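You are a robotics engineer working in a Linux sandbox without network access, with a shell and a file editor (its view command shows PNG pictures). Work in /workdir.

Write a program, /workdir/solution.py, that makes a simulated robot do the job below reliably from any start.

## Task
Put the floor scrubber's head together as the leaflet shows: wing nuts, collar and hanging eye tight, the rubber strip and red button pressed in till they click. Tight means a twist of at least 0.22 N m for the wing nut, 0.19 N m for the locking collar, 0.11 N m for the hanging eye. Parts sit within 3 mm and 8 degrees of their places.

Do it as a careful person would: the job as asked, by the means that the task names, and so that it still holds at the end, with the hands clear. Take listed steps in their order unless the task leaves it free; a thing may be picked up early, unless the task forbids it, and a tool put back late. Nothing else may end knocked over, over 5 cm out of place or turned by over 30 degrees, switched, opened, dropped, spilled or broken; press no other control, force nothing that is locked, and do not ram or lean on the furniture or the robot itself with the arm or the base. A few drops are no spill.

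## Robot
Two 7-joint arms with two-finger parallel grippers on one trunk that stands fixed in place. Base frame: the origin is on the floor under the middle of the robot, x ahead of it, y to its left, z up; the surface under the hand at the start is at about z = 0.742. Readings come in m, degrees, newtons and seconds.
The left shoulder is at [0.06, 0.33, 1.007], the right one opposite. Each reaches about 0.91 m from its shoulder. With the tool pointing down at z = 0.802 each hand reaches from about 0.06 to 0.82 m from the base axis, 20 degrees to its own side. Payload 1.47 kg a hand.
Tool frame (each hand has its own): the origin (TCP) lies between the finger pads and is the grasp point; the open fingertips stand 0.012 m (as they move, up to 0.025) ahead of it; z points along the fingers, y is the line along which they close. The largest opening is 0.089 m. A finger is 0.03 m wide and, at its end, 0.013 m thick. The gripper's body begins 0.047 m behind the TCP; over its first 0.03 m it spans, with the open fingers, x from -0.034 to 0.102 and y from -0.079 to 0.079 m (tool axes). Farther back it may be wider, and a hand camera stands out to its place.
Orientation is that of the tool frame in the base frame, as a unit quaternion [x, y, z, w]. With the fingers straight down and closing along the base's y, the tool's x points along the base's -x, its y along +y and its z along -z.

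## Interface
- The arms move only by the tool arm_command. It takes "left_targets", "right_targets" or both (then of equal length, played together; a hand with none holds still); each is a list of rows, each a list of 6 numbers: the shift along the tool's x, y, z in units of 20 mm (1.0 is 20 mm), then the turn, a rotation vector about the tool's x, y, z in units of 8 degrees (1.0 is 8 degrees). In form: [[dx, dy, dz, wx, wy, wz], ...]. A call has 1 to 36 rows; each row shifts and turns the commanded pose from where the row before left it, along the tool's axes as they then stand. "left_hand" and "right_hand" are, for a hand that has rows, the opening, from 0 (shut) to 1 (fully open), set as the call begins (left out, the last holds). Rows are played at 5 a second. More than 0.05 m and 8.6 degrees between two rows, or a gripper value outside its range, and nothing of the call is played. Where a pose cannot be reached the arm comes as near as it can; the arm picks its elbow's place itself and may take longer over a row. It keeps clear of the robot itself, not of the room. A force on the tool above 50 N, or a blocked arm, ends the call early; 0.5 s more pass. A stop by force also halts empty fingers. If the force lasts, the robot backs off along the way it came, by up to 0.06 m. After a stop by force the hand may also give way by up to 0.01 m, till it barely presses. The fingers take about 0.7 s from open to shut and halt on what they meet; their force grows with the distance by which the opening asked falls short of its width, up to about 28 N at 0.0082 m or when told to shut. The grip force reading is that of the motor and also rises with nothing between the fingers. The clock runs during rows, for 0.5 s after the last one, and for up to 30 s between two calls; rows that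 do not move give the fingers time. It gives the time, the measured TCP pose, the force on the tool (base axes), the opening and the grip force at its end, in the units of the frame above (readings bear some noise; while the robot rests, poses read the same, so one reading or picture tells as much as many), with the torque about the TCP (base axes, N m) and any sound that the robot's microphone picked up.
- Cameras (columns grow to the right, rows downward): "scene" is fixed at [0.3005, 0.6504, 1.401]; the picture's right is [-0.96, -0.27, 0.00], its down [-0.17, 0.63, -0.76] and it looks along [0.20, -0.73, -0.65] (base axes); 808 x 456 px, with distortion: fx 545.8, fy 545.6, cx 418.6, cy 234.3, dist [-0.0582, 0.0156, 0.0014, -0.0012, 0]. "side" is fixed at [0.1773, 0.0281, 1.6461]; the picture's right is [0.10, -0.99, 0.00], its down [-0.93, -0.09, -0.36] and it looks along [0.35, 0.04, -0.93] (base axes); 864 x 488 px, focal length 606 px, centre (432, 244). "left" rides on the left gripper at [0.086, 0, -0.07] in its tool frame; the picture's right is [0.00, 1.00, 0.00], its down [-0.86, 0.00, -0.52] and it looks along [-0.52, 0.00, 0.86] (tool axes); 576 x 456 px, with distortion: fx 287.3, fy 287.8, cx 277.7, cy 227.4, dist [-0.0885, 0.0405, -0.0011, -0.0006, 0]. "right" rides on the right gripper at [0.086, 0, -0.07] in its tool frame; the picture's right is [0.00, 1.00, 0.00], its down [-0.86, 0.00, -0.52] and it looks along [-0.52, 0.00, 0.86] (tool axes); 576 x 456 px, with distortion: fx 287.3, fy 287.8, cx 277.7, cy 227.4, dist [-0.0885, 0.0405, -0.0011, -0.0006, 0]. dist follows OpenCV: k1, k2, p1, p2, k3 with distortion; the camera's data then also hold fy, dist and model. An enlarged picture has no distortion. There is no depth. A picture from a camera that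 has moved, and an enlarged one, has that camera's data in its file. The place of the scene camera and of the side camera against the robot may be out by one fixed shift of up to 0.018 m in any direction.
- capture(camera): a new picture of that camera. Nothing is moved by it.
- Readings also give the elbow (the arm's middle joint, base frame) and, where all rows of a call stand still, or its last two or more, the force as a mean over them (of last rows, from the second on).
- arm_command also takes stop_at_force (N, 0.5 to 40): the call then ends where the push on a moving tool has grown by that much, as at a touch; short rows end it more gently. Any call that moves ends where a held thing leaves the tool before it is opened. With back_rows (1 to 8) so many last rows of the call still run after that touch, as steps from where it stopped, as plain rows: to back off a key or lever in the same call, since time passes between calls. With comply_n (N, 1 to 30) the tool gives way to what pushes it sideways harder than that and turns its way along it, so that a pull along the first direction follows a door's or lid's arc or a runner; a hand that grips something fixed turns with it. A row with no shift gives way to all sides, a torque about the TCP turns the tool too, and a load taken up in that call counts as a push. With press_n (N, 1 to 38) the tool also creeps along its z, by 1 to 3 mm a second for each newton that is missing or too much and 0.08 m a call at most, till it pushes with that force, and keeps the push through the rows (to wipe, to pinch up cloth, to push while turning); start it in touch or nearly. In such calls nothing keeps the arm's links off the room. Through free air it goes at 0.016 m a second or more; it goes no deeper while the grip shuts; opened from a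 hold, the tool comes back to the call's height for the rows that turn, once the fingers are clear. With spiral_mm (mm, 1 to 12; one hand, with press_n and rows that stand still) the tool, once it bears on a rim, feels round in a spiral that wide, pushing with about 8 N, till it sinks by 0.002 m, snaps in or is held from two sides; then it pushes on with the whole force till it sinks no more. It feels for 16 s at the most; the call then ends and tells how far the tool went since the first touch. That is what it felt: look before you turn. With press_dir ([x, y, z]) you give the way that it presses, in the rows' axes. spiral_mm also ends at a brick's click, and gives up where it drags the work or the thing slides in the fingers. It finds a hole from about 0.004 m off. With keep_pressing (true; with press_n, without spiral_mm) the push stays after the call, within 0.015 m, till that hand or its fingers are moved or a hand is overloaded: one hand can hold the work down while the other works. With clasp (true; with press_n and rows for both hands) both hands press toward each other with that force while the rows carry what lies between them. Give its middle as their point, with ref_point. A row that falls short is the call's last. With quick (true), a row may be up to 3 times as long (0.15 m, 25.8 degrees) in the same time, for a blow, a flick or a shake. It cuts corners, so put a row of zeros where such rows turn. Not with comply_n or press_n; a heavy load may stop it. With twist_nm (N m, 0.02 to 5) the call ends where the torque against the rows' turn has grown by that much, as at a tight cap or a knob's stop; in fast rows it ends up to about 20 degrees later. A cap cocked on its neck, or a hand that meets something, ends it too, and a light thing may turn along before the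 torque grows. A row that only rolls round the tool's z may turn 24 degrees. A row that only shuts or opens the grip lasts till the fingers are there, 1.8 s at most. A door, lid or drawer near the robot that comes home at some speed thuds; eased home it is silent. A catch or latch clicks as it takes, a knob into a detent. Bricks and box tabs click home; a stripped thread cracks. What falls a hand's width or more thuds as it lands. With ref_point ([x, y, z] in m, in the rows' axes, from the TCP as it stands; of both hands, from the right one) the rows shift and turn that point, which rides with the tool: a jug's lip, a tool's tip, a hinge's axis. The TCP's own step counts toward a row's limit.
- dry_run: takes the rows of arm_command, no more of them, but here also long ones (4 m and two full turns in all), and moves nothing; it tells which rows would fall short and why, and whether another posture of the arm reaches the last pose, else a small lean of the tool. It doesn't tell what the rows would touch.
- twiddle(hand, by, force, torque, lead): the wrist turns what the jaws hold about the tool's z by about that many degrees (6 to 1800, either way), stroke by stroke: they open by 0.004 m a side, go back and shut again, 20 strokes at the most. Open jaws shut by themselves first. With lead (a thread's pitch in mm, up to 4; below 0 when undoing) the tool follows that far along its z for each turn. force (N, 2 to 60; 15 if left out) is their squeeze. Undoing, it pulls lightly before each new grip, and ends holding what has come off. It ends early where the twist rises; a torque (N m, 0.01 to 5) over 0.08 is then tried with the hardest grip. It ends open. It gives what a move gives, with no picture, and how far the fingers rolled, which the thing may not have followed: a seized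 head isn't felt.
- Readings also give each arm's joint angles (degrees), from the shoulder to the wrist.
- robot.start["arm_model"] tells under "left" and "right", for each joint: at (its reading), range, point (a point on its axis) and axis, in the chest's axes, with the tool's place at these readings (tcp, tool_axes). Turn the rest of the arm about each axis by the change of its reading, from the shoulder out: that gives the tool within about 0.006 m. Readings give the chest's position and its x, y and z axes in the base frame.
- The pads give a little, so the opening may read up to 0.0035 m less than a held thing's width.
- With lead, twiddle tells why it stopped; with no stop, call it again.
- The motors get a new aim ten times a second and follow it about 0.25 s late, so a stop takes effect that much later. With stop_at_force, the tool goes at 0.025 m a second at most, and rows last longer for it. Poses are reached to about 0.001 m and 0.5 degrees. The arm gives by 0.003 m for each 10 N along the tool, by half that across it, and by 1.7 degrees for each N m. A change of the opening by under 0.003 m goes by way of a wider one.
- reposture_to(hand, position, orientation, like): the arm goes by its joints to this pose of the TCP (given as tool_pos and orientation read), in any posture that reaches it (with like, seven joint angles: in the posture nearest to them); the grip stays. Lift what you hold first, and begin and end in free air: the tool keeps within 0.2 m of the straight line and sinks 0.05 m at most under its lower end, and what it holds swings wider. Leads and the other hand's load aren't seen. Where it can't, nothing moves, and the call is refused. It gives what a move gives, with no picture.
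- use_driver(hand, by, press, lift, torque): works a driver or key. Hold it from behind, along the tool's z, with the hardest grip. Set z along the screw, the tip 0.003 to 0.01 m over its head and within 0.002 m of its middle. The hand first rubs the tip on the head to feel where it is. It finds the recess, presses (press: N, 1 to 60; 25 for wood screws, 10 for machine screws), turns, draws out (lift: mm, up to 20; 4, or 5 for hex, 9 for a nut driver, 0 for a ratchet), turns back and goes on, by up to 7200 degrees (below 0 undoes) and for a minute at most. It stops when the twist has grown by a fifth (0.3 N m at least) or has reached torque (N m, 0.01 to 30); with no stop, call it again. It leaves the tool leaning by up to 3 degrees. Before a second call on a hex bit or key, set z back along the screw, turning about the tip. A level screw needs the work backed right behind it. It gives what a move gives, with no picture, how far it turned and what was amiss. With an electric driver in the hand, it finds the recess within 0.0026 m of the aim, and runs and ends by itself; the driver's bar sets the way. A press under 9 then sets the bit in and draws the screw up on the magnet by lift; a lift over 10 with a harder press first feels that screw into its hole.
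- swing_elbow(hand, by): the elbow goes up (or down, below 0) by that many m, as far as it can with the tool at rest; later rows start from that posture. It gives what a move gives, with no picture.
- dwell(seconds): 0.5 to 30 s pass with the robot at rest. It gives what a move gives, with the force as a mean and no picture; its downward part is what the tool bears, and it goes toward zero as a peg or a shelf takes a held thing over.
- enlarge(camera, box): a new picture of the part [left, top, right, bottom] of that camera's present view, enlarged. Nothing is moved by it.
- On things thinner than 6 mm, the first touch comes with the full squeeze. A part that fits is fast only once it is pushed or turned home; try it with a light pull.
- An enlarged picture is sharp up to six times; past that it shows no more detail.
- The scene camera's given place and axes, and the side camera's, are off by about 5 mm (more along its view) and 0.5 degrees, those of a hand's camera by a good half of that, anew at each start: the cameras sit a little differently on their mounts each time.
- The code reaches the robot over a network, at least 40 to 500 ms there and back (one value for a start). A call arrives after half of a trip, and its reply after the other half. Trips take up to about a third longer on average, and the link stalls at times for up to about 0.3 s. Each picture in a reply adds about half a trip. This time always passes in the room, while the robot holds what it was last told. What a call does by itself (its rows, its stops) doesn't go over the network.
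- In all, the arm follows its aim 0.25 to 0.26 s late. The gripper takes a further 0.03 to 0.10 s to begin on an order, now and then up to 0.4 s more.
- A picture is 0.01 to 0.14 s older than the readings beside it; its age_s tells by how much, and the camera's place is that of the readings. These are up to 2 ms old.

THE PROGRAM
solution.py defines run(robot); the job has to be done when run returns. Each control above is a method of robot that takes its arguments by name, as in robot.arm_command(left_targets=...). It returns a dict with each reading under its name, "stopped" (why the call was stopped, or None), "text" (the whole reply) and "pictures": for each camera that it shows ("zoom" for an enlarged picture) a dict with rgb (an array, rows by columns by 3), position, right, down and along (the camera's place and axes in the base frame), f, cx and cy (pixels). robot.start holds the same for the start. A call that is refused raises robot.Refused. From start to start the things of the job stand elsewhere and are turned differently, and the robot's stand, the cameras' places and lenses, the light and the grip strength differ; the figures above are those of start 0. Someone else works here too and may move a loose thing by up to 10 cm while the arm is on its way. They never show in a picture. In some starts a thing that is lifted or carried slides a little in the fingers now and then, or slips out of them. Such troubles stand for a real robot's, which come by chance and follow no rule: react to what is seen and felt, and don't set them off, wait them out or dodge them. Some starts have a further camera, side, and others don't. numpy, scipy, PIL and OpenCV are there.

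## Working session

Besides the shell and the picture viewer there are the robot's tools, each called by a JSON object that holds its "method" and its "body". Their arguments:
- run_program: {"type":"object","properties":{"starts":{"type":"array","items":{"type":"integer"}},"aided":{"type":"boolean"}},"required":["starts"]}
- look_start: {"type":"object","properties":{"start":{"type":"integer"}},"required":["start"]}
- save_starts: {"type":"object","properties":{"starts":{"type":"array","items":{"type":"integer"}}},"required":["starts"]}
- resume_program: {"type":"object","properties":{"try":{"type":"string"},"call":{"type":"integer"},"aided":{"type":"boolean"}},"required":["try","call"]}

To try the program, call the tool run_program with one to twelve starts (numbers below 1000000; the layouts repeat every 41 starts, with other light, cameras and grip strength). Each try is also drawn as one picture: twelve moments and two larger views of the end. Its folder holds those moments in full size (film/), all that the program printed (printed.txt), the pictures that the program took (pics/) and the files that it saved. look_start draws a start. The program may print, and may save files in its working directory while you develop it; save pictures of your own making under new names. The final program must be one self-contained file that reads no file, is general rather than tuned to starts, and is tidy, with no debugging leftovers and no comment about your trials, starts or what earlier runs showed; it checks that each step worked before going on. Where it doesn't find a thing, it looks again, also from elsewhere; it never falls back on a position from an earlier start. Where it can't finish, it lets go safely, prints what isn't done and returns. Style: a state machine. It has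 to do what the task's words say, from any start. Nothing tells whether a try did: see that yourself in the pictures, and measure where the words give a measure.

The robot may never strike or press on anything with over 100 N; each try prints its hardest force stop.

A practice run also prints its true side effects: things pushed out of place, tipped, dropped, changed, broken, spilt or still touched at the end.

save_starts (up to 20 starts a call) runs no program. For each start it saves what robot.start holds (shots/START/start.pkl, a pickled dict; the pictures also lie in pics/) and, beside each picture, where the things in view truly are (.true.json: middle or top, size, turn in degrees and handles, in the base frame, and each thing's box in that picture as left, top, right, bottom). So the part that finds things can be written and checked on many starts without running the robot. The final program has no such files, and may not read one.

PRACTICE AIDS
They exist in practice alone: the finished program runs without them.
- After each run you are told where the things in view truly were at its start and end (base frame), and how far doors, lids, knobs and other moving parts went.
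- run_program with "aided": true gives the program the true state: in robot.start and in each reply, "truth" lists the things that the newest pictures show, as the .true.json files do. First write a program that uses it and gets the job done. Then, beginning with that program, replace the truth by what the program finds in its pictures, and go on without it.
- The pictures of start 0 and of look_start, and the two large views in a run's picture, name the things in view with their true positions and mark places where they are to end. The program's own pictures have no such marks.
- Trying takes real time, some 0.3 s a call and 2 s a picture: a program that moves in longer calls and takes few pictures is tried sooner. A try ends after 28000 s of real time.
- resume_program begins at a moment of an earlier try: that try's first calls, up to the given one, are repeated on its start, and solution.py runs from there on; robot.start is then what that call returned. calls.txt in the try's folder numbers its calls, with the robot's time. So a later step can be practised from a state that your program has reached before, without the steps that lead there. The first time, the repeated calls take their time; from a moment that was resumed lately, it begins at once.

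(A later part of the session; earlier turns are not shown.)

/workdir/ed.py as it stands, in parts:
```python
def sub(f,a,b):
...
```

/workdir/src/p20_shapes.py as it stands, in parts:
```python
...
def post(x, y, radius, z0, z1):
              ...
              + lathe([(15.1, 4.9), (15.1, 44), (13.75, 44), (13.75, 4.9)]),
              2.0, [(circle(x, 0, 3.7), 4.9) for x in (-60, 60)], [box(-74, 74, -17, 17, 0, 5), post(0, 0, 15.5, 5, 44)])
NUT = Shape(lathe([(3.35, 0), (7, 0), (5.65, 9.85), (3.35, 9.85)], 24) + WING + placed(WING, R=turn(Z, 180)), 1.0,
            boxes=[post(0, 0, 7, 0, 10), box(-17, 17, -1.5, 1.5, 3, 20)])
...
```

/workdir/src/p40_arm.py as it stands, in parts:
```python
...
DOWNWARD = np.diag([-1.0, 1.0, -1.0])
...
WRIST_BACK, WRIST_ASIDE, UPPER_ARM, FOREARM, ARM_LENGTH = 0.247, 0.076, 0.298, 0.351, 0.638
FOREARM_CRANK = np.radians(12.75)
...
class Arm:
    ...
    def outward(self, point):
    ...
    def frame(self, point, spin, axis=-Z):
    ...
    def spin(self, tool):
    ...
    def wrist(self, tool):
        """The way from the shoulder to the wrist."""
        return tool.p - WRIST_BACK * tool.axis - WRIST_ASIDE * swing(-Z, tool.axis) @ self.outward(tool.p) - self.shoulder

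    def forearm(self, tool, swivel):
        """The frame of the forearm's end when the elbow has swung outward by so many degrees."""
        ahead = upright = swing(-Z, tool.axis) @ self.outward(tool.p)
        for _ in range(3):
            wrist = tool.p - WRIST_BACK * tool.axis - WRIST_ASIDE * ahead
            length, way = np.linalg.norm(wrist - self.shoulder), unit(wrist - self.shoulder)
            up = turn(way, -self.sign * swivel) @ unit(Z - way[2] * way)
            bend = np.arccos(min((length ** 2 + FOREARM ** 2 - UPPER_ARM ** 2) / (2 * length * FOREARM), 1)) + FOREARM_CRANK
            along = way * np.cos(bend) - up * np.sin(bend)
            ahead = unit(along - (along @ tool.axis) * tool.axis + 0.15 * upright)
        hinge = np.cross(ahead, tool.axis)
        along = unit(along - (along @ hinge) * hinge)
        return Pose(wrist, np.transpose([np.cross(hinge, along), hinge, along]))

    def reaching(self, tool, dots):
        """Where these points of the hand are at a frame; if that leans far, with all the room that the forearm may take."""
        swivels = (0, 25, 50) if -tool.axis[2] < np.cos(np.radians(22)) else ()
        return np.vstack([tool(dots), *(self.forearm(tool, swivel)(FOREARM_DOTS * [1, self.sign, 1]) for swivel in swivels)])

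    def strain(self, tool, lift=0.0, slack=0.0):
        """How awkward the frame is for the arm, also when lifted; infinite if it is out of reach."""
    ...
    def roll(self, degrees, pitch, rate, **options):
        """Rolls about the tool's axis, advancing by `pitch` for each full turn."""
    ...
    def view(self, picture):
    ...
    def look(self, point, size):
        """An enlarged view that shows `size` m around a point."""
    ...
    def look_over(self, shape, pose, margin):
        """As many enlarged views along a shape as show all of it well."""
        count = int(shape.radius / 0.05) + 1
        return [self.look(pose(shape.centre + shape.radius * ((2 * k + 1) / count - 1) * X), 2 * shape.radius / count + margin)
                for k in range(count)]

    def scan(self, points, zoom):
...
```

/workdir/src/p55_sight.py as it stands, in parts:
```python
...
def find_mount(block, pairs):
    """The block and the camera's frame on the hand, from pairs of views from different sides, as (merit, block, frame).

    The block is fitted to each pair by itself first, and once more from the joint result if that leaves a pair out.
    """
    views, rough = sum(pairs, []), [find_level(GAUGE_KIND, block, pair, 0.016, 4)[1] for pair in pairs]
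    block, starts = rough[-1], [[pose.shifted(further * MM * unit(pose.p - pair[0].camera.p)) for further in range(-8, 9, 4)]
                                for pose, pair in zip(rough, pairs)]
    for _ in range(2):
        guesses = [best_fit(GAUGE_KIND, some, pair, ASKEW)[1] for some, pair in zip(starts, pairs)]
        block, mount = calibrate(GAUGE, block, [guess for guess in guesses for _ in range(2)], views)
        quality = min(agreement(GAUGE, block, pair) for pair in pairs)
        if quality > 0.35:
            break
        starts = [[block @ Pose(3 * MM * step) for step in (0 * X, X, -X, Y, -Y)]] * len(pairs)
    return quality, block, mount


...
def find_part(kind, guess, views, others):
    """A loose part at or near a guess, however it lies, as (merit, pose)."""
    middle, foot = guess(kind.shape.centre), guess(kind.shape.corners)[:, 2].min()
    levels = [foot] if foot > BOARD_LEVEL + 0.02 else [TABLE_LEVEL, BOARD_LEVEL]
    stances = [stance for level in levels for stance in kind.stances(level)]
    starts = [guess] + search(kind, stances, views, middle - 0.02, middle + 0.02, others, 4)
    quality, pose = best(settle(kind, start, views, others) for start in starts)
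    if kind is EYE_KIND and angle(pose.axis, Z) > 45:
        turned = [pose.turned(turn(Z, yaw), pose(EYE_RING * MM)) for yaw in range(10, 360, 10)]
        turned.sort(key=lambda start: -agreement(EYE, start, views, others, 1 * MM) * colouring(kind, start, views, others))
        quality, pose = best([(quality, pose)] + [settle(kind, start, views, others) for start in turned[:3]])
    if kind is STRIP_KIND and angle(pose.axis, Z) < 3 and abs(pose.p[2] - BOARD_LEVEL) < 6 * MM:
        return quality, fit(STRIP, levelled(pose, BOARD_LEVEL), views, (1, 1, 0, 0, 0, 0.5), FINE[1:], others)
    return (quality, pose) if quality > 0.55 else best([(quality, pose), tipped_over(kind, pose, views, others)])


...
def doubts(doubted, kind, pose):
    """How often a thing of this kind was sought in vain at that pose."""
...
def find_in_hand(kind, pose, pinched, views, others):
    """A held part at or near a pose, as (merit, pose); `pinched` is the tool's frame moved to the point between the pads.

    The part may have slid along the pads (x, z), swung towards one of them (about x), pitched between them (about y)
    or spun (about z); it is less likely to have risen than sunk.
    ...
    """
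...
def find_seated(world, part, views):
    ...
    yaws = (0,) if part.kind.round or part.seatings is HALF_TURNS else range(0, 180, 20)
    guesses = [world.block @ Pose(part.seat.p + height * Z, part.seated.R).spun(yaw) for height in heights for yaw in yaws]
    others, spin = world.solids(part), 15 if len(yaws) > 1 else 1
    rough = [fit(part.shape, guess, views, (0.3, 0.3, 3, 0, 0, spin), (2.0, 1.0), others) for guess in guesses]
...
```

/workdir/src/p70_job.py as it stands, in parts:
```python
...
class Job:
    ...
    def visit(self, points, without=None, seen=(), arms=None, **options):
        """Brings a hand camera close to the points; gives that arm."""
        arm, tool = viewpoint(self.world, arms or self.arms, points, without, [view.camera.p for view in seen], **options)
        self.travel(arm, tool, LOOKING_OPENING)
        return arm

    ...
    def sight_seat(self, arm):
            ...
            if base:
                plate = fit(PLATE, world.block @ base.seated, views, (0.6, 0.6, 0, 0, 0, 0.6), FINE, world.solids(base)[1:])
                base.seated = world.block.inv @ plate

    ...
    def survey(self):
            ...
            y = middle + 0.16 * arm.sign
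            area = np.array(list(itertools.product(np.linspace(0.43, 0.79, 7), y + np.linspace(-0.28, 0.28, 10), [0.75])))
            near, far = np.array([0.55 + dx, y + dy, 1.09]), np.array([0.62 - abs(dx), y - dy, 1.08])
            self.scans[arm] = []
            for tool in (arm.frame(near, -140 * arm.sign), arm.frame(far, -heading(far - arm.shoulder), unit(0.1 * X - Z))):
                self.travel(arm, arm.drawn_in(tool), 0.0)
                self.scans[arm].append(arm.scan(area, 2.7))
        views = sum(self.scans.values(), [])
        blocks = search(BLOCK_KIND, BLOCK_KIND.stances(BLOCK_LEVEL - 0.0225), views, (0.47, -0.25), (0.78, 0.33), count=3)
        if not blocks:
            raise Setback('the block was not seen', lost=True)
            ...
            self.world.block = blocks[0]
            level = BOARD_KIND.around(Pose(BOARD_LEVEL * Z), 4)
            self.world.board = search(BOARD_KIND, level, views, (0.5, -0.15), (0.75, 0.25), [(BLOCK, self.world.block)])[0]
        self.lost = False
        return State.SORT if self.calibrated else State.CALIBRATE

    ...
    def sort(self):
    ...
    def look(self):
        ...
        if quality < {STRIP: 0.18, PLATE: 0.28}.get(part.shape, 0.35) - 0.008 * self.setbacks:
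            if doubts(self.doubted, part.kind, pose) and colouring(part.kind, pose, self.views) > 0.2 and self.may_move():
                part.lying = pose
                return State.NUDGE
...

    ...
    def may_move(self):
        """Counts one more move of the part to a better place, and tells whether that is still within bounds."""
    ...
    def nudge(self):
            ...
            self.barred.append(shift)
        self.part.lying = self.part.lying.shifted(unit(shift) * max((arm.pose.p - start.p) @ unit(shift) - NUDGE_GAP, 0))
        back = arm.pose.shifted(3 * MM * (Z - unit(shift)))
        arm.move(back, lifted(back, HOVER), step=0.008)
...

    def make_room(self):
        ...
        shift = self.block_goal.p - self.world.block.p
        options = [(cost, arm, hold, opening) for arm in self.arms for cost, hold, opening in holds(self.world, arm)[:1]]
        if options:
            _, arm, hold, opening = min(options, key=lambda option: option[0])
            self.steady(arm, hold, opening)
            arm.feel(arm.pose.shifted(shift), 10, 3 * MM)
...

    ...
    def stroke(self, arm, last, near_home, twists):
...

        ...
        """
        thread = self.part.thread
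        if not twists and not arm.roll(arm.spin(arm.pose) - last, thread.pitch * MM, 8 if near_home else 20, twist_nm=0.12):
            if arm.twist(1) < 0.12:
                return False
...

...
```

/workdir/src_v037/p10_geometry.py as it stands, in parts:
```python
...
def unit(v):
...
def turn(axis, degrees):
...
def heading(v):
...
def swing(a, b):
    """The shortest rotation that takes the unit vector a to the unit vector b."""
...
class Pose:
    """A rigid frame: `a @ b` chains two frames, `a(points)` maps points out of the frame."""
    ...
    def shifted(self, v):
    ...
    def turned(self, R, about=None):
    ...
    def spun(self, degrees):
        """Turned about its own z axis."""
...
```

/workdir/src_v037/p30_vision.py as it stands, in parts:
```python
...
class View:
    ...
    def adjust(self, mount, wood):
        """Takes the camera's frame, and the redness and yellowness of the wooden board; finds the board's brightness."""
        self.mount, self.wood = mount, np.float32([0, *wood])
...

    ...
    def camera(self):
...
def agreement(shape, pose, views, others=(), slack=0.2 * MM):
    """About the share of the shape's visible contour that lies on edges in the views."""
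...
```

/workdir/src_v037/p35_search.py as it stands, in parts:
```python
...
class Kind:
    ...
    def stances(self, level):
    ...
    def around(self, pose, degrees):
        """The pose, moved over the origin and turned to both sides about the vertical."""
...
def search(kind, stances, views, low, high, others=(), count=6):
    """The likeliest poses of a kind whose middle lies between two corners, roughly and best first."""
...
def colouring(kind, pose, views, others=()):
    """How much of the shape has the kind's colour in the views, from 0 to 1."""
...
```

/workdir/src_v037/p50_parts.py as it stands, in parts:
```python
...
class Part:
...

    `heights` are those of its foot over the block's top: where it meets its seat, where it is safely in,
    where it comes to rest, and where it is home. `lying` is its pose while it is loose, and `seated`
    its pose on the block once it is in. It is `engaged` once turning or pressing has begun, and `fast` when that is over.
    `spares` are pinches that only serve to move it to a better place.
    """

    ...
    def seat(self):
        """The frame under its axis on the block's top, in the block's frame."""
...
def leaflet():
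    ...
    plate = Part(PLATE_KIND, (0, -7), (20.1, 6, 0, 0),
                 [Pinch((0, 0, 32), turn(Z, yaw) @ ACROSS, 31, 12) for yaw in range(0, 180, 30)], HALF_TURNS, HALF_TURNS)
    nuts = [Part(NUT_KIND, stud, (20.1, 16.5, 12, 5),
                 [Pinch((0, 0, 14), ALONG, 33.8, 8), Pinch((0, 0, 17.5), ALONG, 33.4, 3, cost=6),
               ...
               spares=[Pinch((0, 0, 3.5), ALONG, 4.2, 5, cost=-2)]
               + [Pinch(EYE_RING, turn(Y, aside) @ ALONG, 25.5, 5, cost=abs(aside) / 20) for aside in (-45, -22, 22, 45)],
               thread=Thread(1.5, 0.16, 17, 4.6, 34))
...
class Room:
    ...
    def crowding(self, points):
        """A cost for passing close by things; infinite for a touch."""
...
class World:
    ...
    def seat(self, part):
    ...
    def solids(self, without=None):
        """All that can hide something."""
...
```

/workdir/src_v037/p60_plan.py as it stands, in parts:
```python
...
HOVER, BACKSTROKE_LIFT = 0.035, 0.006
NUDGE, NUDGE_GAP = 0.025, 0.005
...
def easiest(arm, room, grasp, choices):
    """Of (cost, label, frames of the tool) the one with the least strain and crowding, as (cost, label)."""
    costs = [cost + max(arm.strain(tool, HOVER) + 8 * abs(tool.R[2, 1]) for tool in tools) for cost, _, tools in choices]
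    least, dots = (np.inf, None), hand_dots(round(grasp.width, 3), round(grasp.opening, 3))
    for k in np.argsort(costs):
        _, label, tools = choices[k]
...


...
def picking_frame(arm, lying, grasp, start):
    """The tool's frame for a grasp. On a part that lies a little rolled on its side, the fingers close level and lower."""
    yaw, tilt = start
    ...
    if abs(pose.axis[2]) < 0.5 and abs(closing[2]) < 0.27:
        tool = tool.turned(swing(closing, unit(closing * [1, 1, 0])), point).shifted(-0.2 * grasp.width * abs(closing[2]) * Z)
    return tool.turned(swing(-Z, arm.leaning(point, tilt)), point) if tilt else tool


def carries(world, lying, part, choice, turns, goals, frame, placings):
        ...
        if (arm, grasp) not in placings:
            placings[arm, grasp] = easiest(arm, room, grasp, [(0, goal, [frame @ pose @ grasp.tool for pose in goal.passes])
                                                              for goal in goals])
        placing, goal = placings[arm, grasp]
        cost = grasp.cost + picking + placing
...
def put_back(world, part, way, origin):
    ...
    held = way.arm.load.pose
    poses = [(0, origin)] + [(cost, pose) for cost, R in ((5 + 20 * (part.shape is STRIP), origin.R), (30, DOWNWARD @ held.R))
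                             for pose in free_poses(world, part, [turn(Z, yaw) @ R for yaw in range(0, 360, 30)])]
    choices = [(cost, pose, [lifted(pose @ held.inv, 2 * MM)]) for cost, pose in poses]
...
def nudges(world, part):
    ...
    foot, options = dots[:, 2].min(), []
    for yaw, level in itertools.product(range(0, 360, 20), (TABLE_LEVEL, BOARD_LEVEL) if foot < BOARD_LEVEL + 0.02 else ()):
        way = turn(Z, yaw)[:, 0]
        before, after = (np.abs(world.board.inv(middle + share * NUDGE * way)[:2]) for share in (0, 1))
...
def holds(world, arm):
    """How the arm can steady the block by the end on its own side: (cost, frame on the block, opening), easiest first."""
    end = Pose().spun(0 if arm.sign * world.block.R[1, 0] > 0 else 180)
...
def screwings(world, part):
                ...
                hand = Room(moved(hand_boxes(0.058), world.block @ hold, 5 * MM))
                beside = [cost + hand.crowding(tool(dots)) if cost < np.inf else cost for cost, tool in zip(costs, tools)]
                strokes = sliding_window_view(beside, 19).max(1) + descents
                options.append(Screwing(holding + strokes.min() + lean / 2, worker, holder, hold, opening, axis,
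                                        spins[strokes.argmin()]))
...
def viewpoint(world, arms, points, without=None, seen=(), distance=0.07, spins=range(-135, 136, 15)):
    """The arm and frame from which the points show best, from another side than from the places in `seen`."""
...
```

```bash
cd /workdir && export OMP_NUM_THREADS=1 OPENBLAS_NUM_THREADS=1; sed -n 296,300p src/p40_arm.py; sed -n 119,122p src/p60_plan.py; python - <<'E'
from ed import sub
sub('p20','''for x in (-60, 60)], [box(-74, 74, -17, 17, 0, 5), post(0, 0, 15.5, 5, 44)])''','''for x in (-60, 60)],
              [box(-74, 74, -17, 17, 0, 5), post(0, 0, 15.5, 5, 44)])''')
sub('p30',"""Takes the camera's frame, and the redness and yellowness of the wooden board; finds the board's brightness.""","""Takes the camera's frame and the redness and yellowness of the wooden board; finds the board's brightness.""")
sub('p40','''        return tool.p - WRIST_BACK * tool.axis - WRIST_ASIDE * swing(-Z, tool.axis) @ self.outward(tool.p) - self.shoulder
''','''        ahead = swing(-Z, tool.axis) @ self.outward(tool.p)
        return tool.p - WRIST_BACK * tool.axis - WRIST_ASIDE * ahead - self.shoulder
''')
sub('p40','''            bend = np.arccos(min((length ** 2 + FOREARM ** 2 - UPPER_ARM ** 2) / (2 * length * FOREARM), 1)) + FOREARM_CRANK
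''','''            cosine = (length ** 2 + FOREARM ** 2 - UPPER_ARM ** 2) / (2 * length * FOREARM)
            bend = np.arccos(min(cosine, 1)) + FOREARM_CRANK
''')
sub('p40',"""Where these points of the hand are at a frame; if that leans far, with all the room that the forearm may take.""","""Where these points of the hand are at a frame; if that leans far, also all the room the forearm may take.""")
sub('p40','''        return np.vstack([tool(dots), *(self.forearm(tool, swivel)(FOREARM_DOTS * [1, self.sign, 1]) for swivel in swivels)])
''','''        bulge = FOREARM_DOTS * [1, self.sign, 1]
        return np.vstack([tool(dots), *(self.forearm(tool, swivel)(bulge) for swivel in swivels)])
''')
sub('p40','''        return [self.look(pose(shape.centre + shape.radius * ((2 * k + 1) / count - 1) * X), 2 * shape.radius / count + margin)
                for k in range(count)]
''','''        spots = [shape.centre + shape.radius * ((2 * k + 1) / count - 1) * X for k in range(count)]
        return [self.look(pose(spot), 2 * shape.radius / count + margin) for spot in spots]
''')
sub('p50','''    where it comes to rest, and where it is home. `lying` is its pose while it is loose, and `seated`
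    its pose on the block once it is in. It is `engaged` once turning or pressing has begun, and `fast` when that is over.
    `spares` are pinches''','''    where it comes to rest, and where it is home. `lying` is its pose while it is loose, and `seated` its pose
    on the block once it is in. It is `engaged` once turning or pressing has begun, and `fast` when that is over.
    `spares` are pinches''')
sub('p50','''for yaw in range(0, 180, 30)], HALF_TURNS, HALF_TURNS)''','''for yaw in range(0, 180, 30)],
                 HALF_TURNS, HALF_TURNS)''')
sub('p50','''[Pinch(EYE_RING, turn(Y, aside) @ ALONG, 25.5, 5, cost=abs(aside) / 20) for aside in (-45, -22, 22, 45)],''','''[Pinch(EYE_RING, turn(Y, off) @ ALONG, 25.5, 5, cost=abs(off) / 20) for off in (-45, -22, 22, 45)],''')
sub('p55','''    block, starts = rough[-1], [[pose.shifted(further * MM * unit(pose.p - pair[0].camera.p)) for further in range(-8, 9, 4)]
                                for pose, pair in zip(rough, pairs)]
''','''    block = rough[-1]
    starts = [[pose.shifted(further * MM * unit(pose.p - pair[0].camera.p)) for further in range(-8, 9, 4)]
              for pose, pair in zip(rough, pairs)]
''')
sub('p55','''        turned.sort(key=lambda start: -agreement(EYE, start, views, others, 1 * MM) * colouring(kind, start, views, others))
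''','''        turned.sort(key=lambda start: -agreement(EYE, start, views, others, 1 * MM)
                    * colouring(kind, start, views, others))
''')
sub('p55',"""`pinched` is the tool's frame moved to the point between the pads.""","""`pinched` is the tool's frame at the point between the pads.""")
sub('p55','''    guesses = [world.block @ Pose(part.seat.p + height * Z, part.seated.R).spun(yaw) for height in heights for yaw in yaws]
''','''    guesses = [world.block @ Pose(part.seat.p + z * Z, part.seated.R).spun(yaw) for z in heights for yaw in yaws]
''')
sub('p60','''    costs = [cost + max(arm.strain(tool, HOVER) + 8 * abs(tool.R[2, 1]) for tool in tools) for cost, _, tools in choices]
''','''    costs = [cost + max(arm.strain(tool, HOVER) + 8 * abs(tool.R[2, 1]) for tool in tools)
             for cost, _, tools in choices]
''')
sub('p60',"""On a part that lies a little rolled on its side, the fingers close level and lower.""","""On a lying part that is rolled a little, the fingers close level and lower.""")
sub('p60','''        tool = tool.turned(swing(closing, unit(closing * [1, 1, 0])), point).shifted(-0.2 * grasp.width * abs(closing[2]) * Z)
''','''        tool = tool.turned(swing(closing, unit(closing * [1, 1, 0])), point)
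        tool = tool.shifted(-0.2 * grasp.width * abs(closing[2]) * Z)
''')
sub('p60','''            placings[arm, grasp] = easiest(arm, room, grasp, [(0, goal, [frame @ pose @ grasp.tool for pose in goal.passes])
                                                              for goal in goals])
''','''            ends = [(0, goal, [frame @ pose @ grasp.tool for pose in goal.passes]) for goal in goals]
            placings[arm, grasp] = easiest(arm, room, grasp, ends)
''')
sub('p60','''    poses = [(0, origin)] + [(cost, pose) for cost, R in ((5 + 20 * (part.shape is STRIP), origin.R), (30, DOWNWARD @ held.R))
''','''    attitudes = (5 + 20 * (part.shape is STRIP), origin.R), (30, DOWNWARD @ held.R)
    poses = [(0, origin)] + [(cost, pose) for cost, R in attitudes
''')
sub('p60','''    for yaw, level in itertools.product(range(0, 360, 20), (TABLE_LEVEL, BOARD_LEVEL) if foot < BOARD_LEVEL + 0.02 else ()):
''','''    levels = (TABLE_LEVEL, BOARD_LEVEL) if foot < BOARD_LEVEL + 0.02 else ()
    for yaw, level in itertools.product(range(0, 360, 20), levels):
''')
sub('p60',"""How the arm can steady the block by the end on its own side: (cost, frame on the block, opening), easiest first.""","""How the arm can steady the block by its nearer end: (cost, frame on the block, opening), easiest first.""")
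sub('p60','''                beside = [cost + hand.crowding(tool(dots)) if cost < np.inf else cost for cost, tool in zip(costs, tools)]
''','''                beside = [cost + hand.crowding(tool(dots)) if cost < np.inf else cost
                          for cost, tool in zip(costs, tools)]
''')
sub('p70','''        arm, tool = viewpoint(self.world, arms or self.arms, points, without, [view.camera.p for view in seen], **options)
''','''        eyes = [view.camera.p for view in seen]
        arm, tool = viewpoint(self.world, arms or self.arms, points, without, eyes, **options)
''')
sub('p70','''                plate = fit(PLATE, world.block @ base.seated, views, (0.6, 0.6, 0, 0, 0, 0.6), FINE, world.solids(base)[1:])
''','''                others = world.solids(base)[1:]
                plate = fit(PLATE, world.block @ base.seated, views, (0.6, 0.6, 0, 0, 0, 0.6), FINE, others)
''')
sub('p70','''            area = np.array(list(itertools.product(np.linspace(0.43, 0.79, 7), y + np.linspace(-0.28, 0.28, 10), [0.75])))
''','''            area = np.array([(u, y + v, 0.75) for u in np.linspace(0.43, 0.79, 7) for v in np.linspace(-0.28, 0.28, 10)])
''')
sub('p70','''            for tool in (arm.frame(near, -140 * arm.sign), arm.frame(far, -heading(far - arm.shoulder), unit(0.1 * X - Z))):
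''','''            for tool in (arm.frame(near, -140 * arm.sign),
                         arm.frame(far, -heading(far - arm.shoulder), unit(0.1 * X - Z))):
''')
sub('p70','''        blocks = search(BLOCK_KIND, BLOCK_KIND.stances(BLOCK_LEVEL - 0.0225), views, (0.47, -0.25), (0.78, 0.33), count=3)
''','''        stances = BLOCK_KIND.stances(BLOCK_LEVEL - 0.0225)
        blocks = search(BLOCK_KIND, stances, views, (0.47, -0.25), (0.78, 0.33), count=3)
''')
sub('p70','''            level = BOARD_KIND.around(Pose(BOARD_LEVEL * Z), 4)
            self.world.board = search(BOARD_KIND, level, views, (0.5, -0.15), (0.75, 0.25), [(BLOCK, self.world.block)])[0]
''','''            level = BOARD_KIND.around(Pose(BOARD_LEVEL * Z), 4)
            self.world.board = search(BOARD_KIND, level, views, (0.5, -0.15), (0.75, 0.25), [(BLOCK, blocks[0])])[0]
''')
sub('p70','''            if doubts(self.doubted, part.kind, pose) and colouring(part.kind, pose, self.views) > 0.2 and self.may_move():
''','''            suspected = doubts(self.doubted, part.kind, pose) and colouring(part.kind, pose, self.views) > 0.2
            if suspected and self.may_move():
''')
sub('p70','''        self.part.lying = self.part.lying.shifted(unit(shift) * max((arm.pose.p - start.p) @ unit(shift) - NUDGE_GAP, 0))
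''','''        pushed = max((arm.pose.p - start.p) @ unit(shift) - NUDGE_GAP, 0)
        self.part.lying = self.part.lying.shifted(pushed * unit(shift))
''')
sub('p70','''        options = [(cost, arm, hold, opening) for arm in self.arms for cost, hold, opening in holds(self.world, arm)[:1]]
        if options:
            _, arm, hold, opening = min(options, key=lambda option: option[0])
''','''        options = [(*way, arm) for arm in self.arms for way in holds(self.world, arm)[:1]]
        if options:
            _, hold, opening, arm = min(options, key=lambda option: option[0])
''')
sub('p70','''        thread = self.part.thread
        if not twists and not arm.roll(arm.spin(arm.pose) - last, thread.pitch * MM, 8 if near_home else 20, twist_nm=0.12):
''','''        thread, rate = self.part.thread, 8 if near_home else 20
        if not twists and not arm.roll(arm.spin(arm.pose) - last, thread.pitch * MM, rate, twist_nm=0.12):
''')
E
awk 'length>120{print FILENAME":"FNR": "length": "$0}' src/p*.py; python build.py; python -m pyflakes solution.py 2>&1 | head; python -c "import solution"; timeout 200 python tplan.py 0,15
```

```text
        """As many enlarged views along a shape as show all of it well."""
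        count = int(shape.radius / 0.05) + 1
        return [self.look(pose(shape.centre + shape.radius * ((2 * k + 1) / count - 1) * X), 2 * shape.radius / count + margin)
                for k in range(count)]

    held = way.arm.load.pose
    poses = [(0, origin)] + [(cost, pose) for cost, R in ((5 + 20 * (part.shape is STRIP), origin.R), (30, DOWNWARD @ held.R))
                             for pose in free_poses(world, part, [turn(Z, yaw) @ R for yaw in range(0, 360, 30)])]
    choices = [(cost, pose, [lifted(pose @ held.inv, 2 * MM)]) for cost, pose in poses]
src/p70_job.py:171: 121:             area = np.array([(u, y + v, 0.75) for u in np.linspace(0.43, 0.79, 7) for v in np.linspace(-0.28, 0.28, 10)])
python3.13: No module named pyflakes
0 nut:l0[l5] nut:l0[r5] col:l6[r4](8s) eye:r3/u5 str:l5/u-5/tilt
15 nut:l0[l5] nut:l4/u5/w3[r6] col:l3[l4] eye:r4/l16 str:l6/u-5
```

```bash
cd /workdir && ls && wc -l src/*.py && awk 'length>120{print FILENAME": "FNR": "length}' src/*.py && sed -n 160,180p src/p70_job.py
```

```text
__pycache__
build.py
cal0.py
dev.py
devrun.py
ed.py
exp.py
expn.py
layouts.py
lib.py
lv.py
mont.py
pics
prof.py
q.py
rect.py
replay.py
runs
shapefit.py
shots
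show.py
sol_033.py
solution.py
src
src_v0
src_v031
src_v032
src_v035
src_v036
src_v037
start0
t.py
t2.py
tab.py
tcal.py
tdiag.py
tplan.py
tsort.py
tsurvey.py
v
    97 src/p10_geometry.py
   217 src/p20_shapes.py
   209 src/p30_vision.py
   141 src/p35_search.py
   324 src/p40_arm.py
   190 src/p50_parts.py
   205 src/p55_sight.py
   288 src/p60_plan.py
   581 src/p70_job.py
  2252 total
src/p70_job.py: 171: 121
            raise Setback('the fingers missed the block', lost=True)

    # ---- finding everything

    def survey(self):
        """Scans the bench with both hand cameras, each time from slightly different places."""
        dx, dy = 0.04 * turn(Z, 120 * self.surveys)[0, :2] * bool(self.surveys)
        middle = self.world.board.p[1] if self.calibrated else 0.06
        self.surveys += 1
        for arm in self.arms:
            y = middle + 0.16 * arm.sign
            area = np.array([(u, y + v, 0.75) for u in np.linspace(0.43, 0.79, 7) for v in np.linspace(-0.28, 0.28, 10)])
            near, far = np.array([0.55 + dx, y + dy, 1.09]), np.array([0.62 - abs(dx), y - dy, 1.08])
            self.scans[arm] = []
            for tool in (arm.frame(near, -140 * arm.sign),
                         arm.frame(far, -heading(far - arm.shoulder), unit(0.1 * X - Z))):
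                self.travel(arm, arm.drawn_in(tool), 0.0)
                self.scans[arm].append(arm.scan(area, 2.7))
        views = sum(self.scans.values(), [])
        stances = BLOCK_KIND.stances(BLOCK_LEVEL - 0.0225)
        blocks = search(BLOCK_KIND, stances, views, (0.47, -0.25), (0.78, 0.33), count=3)
```

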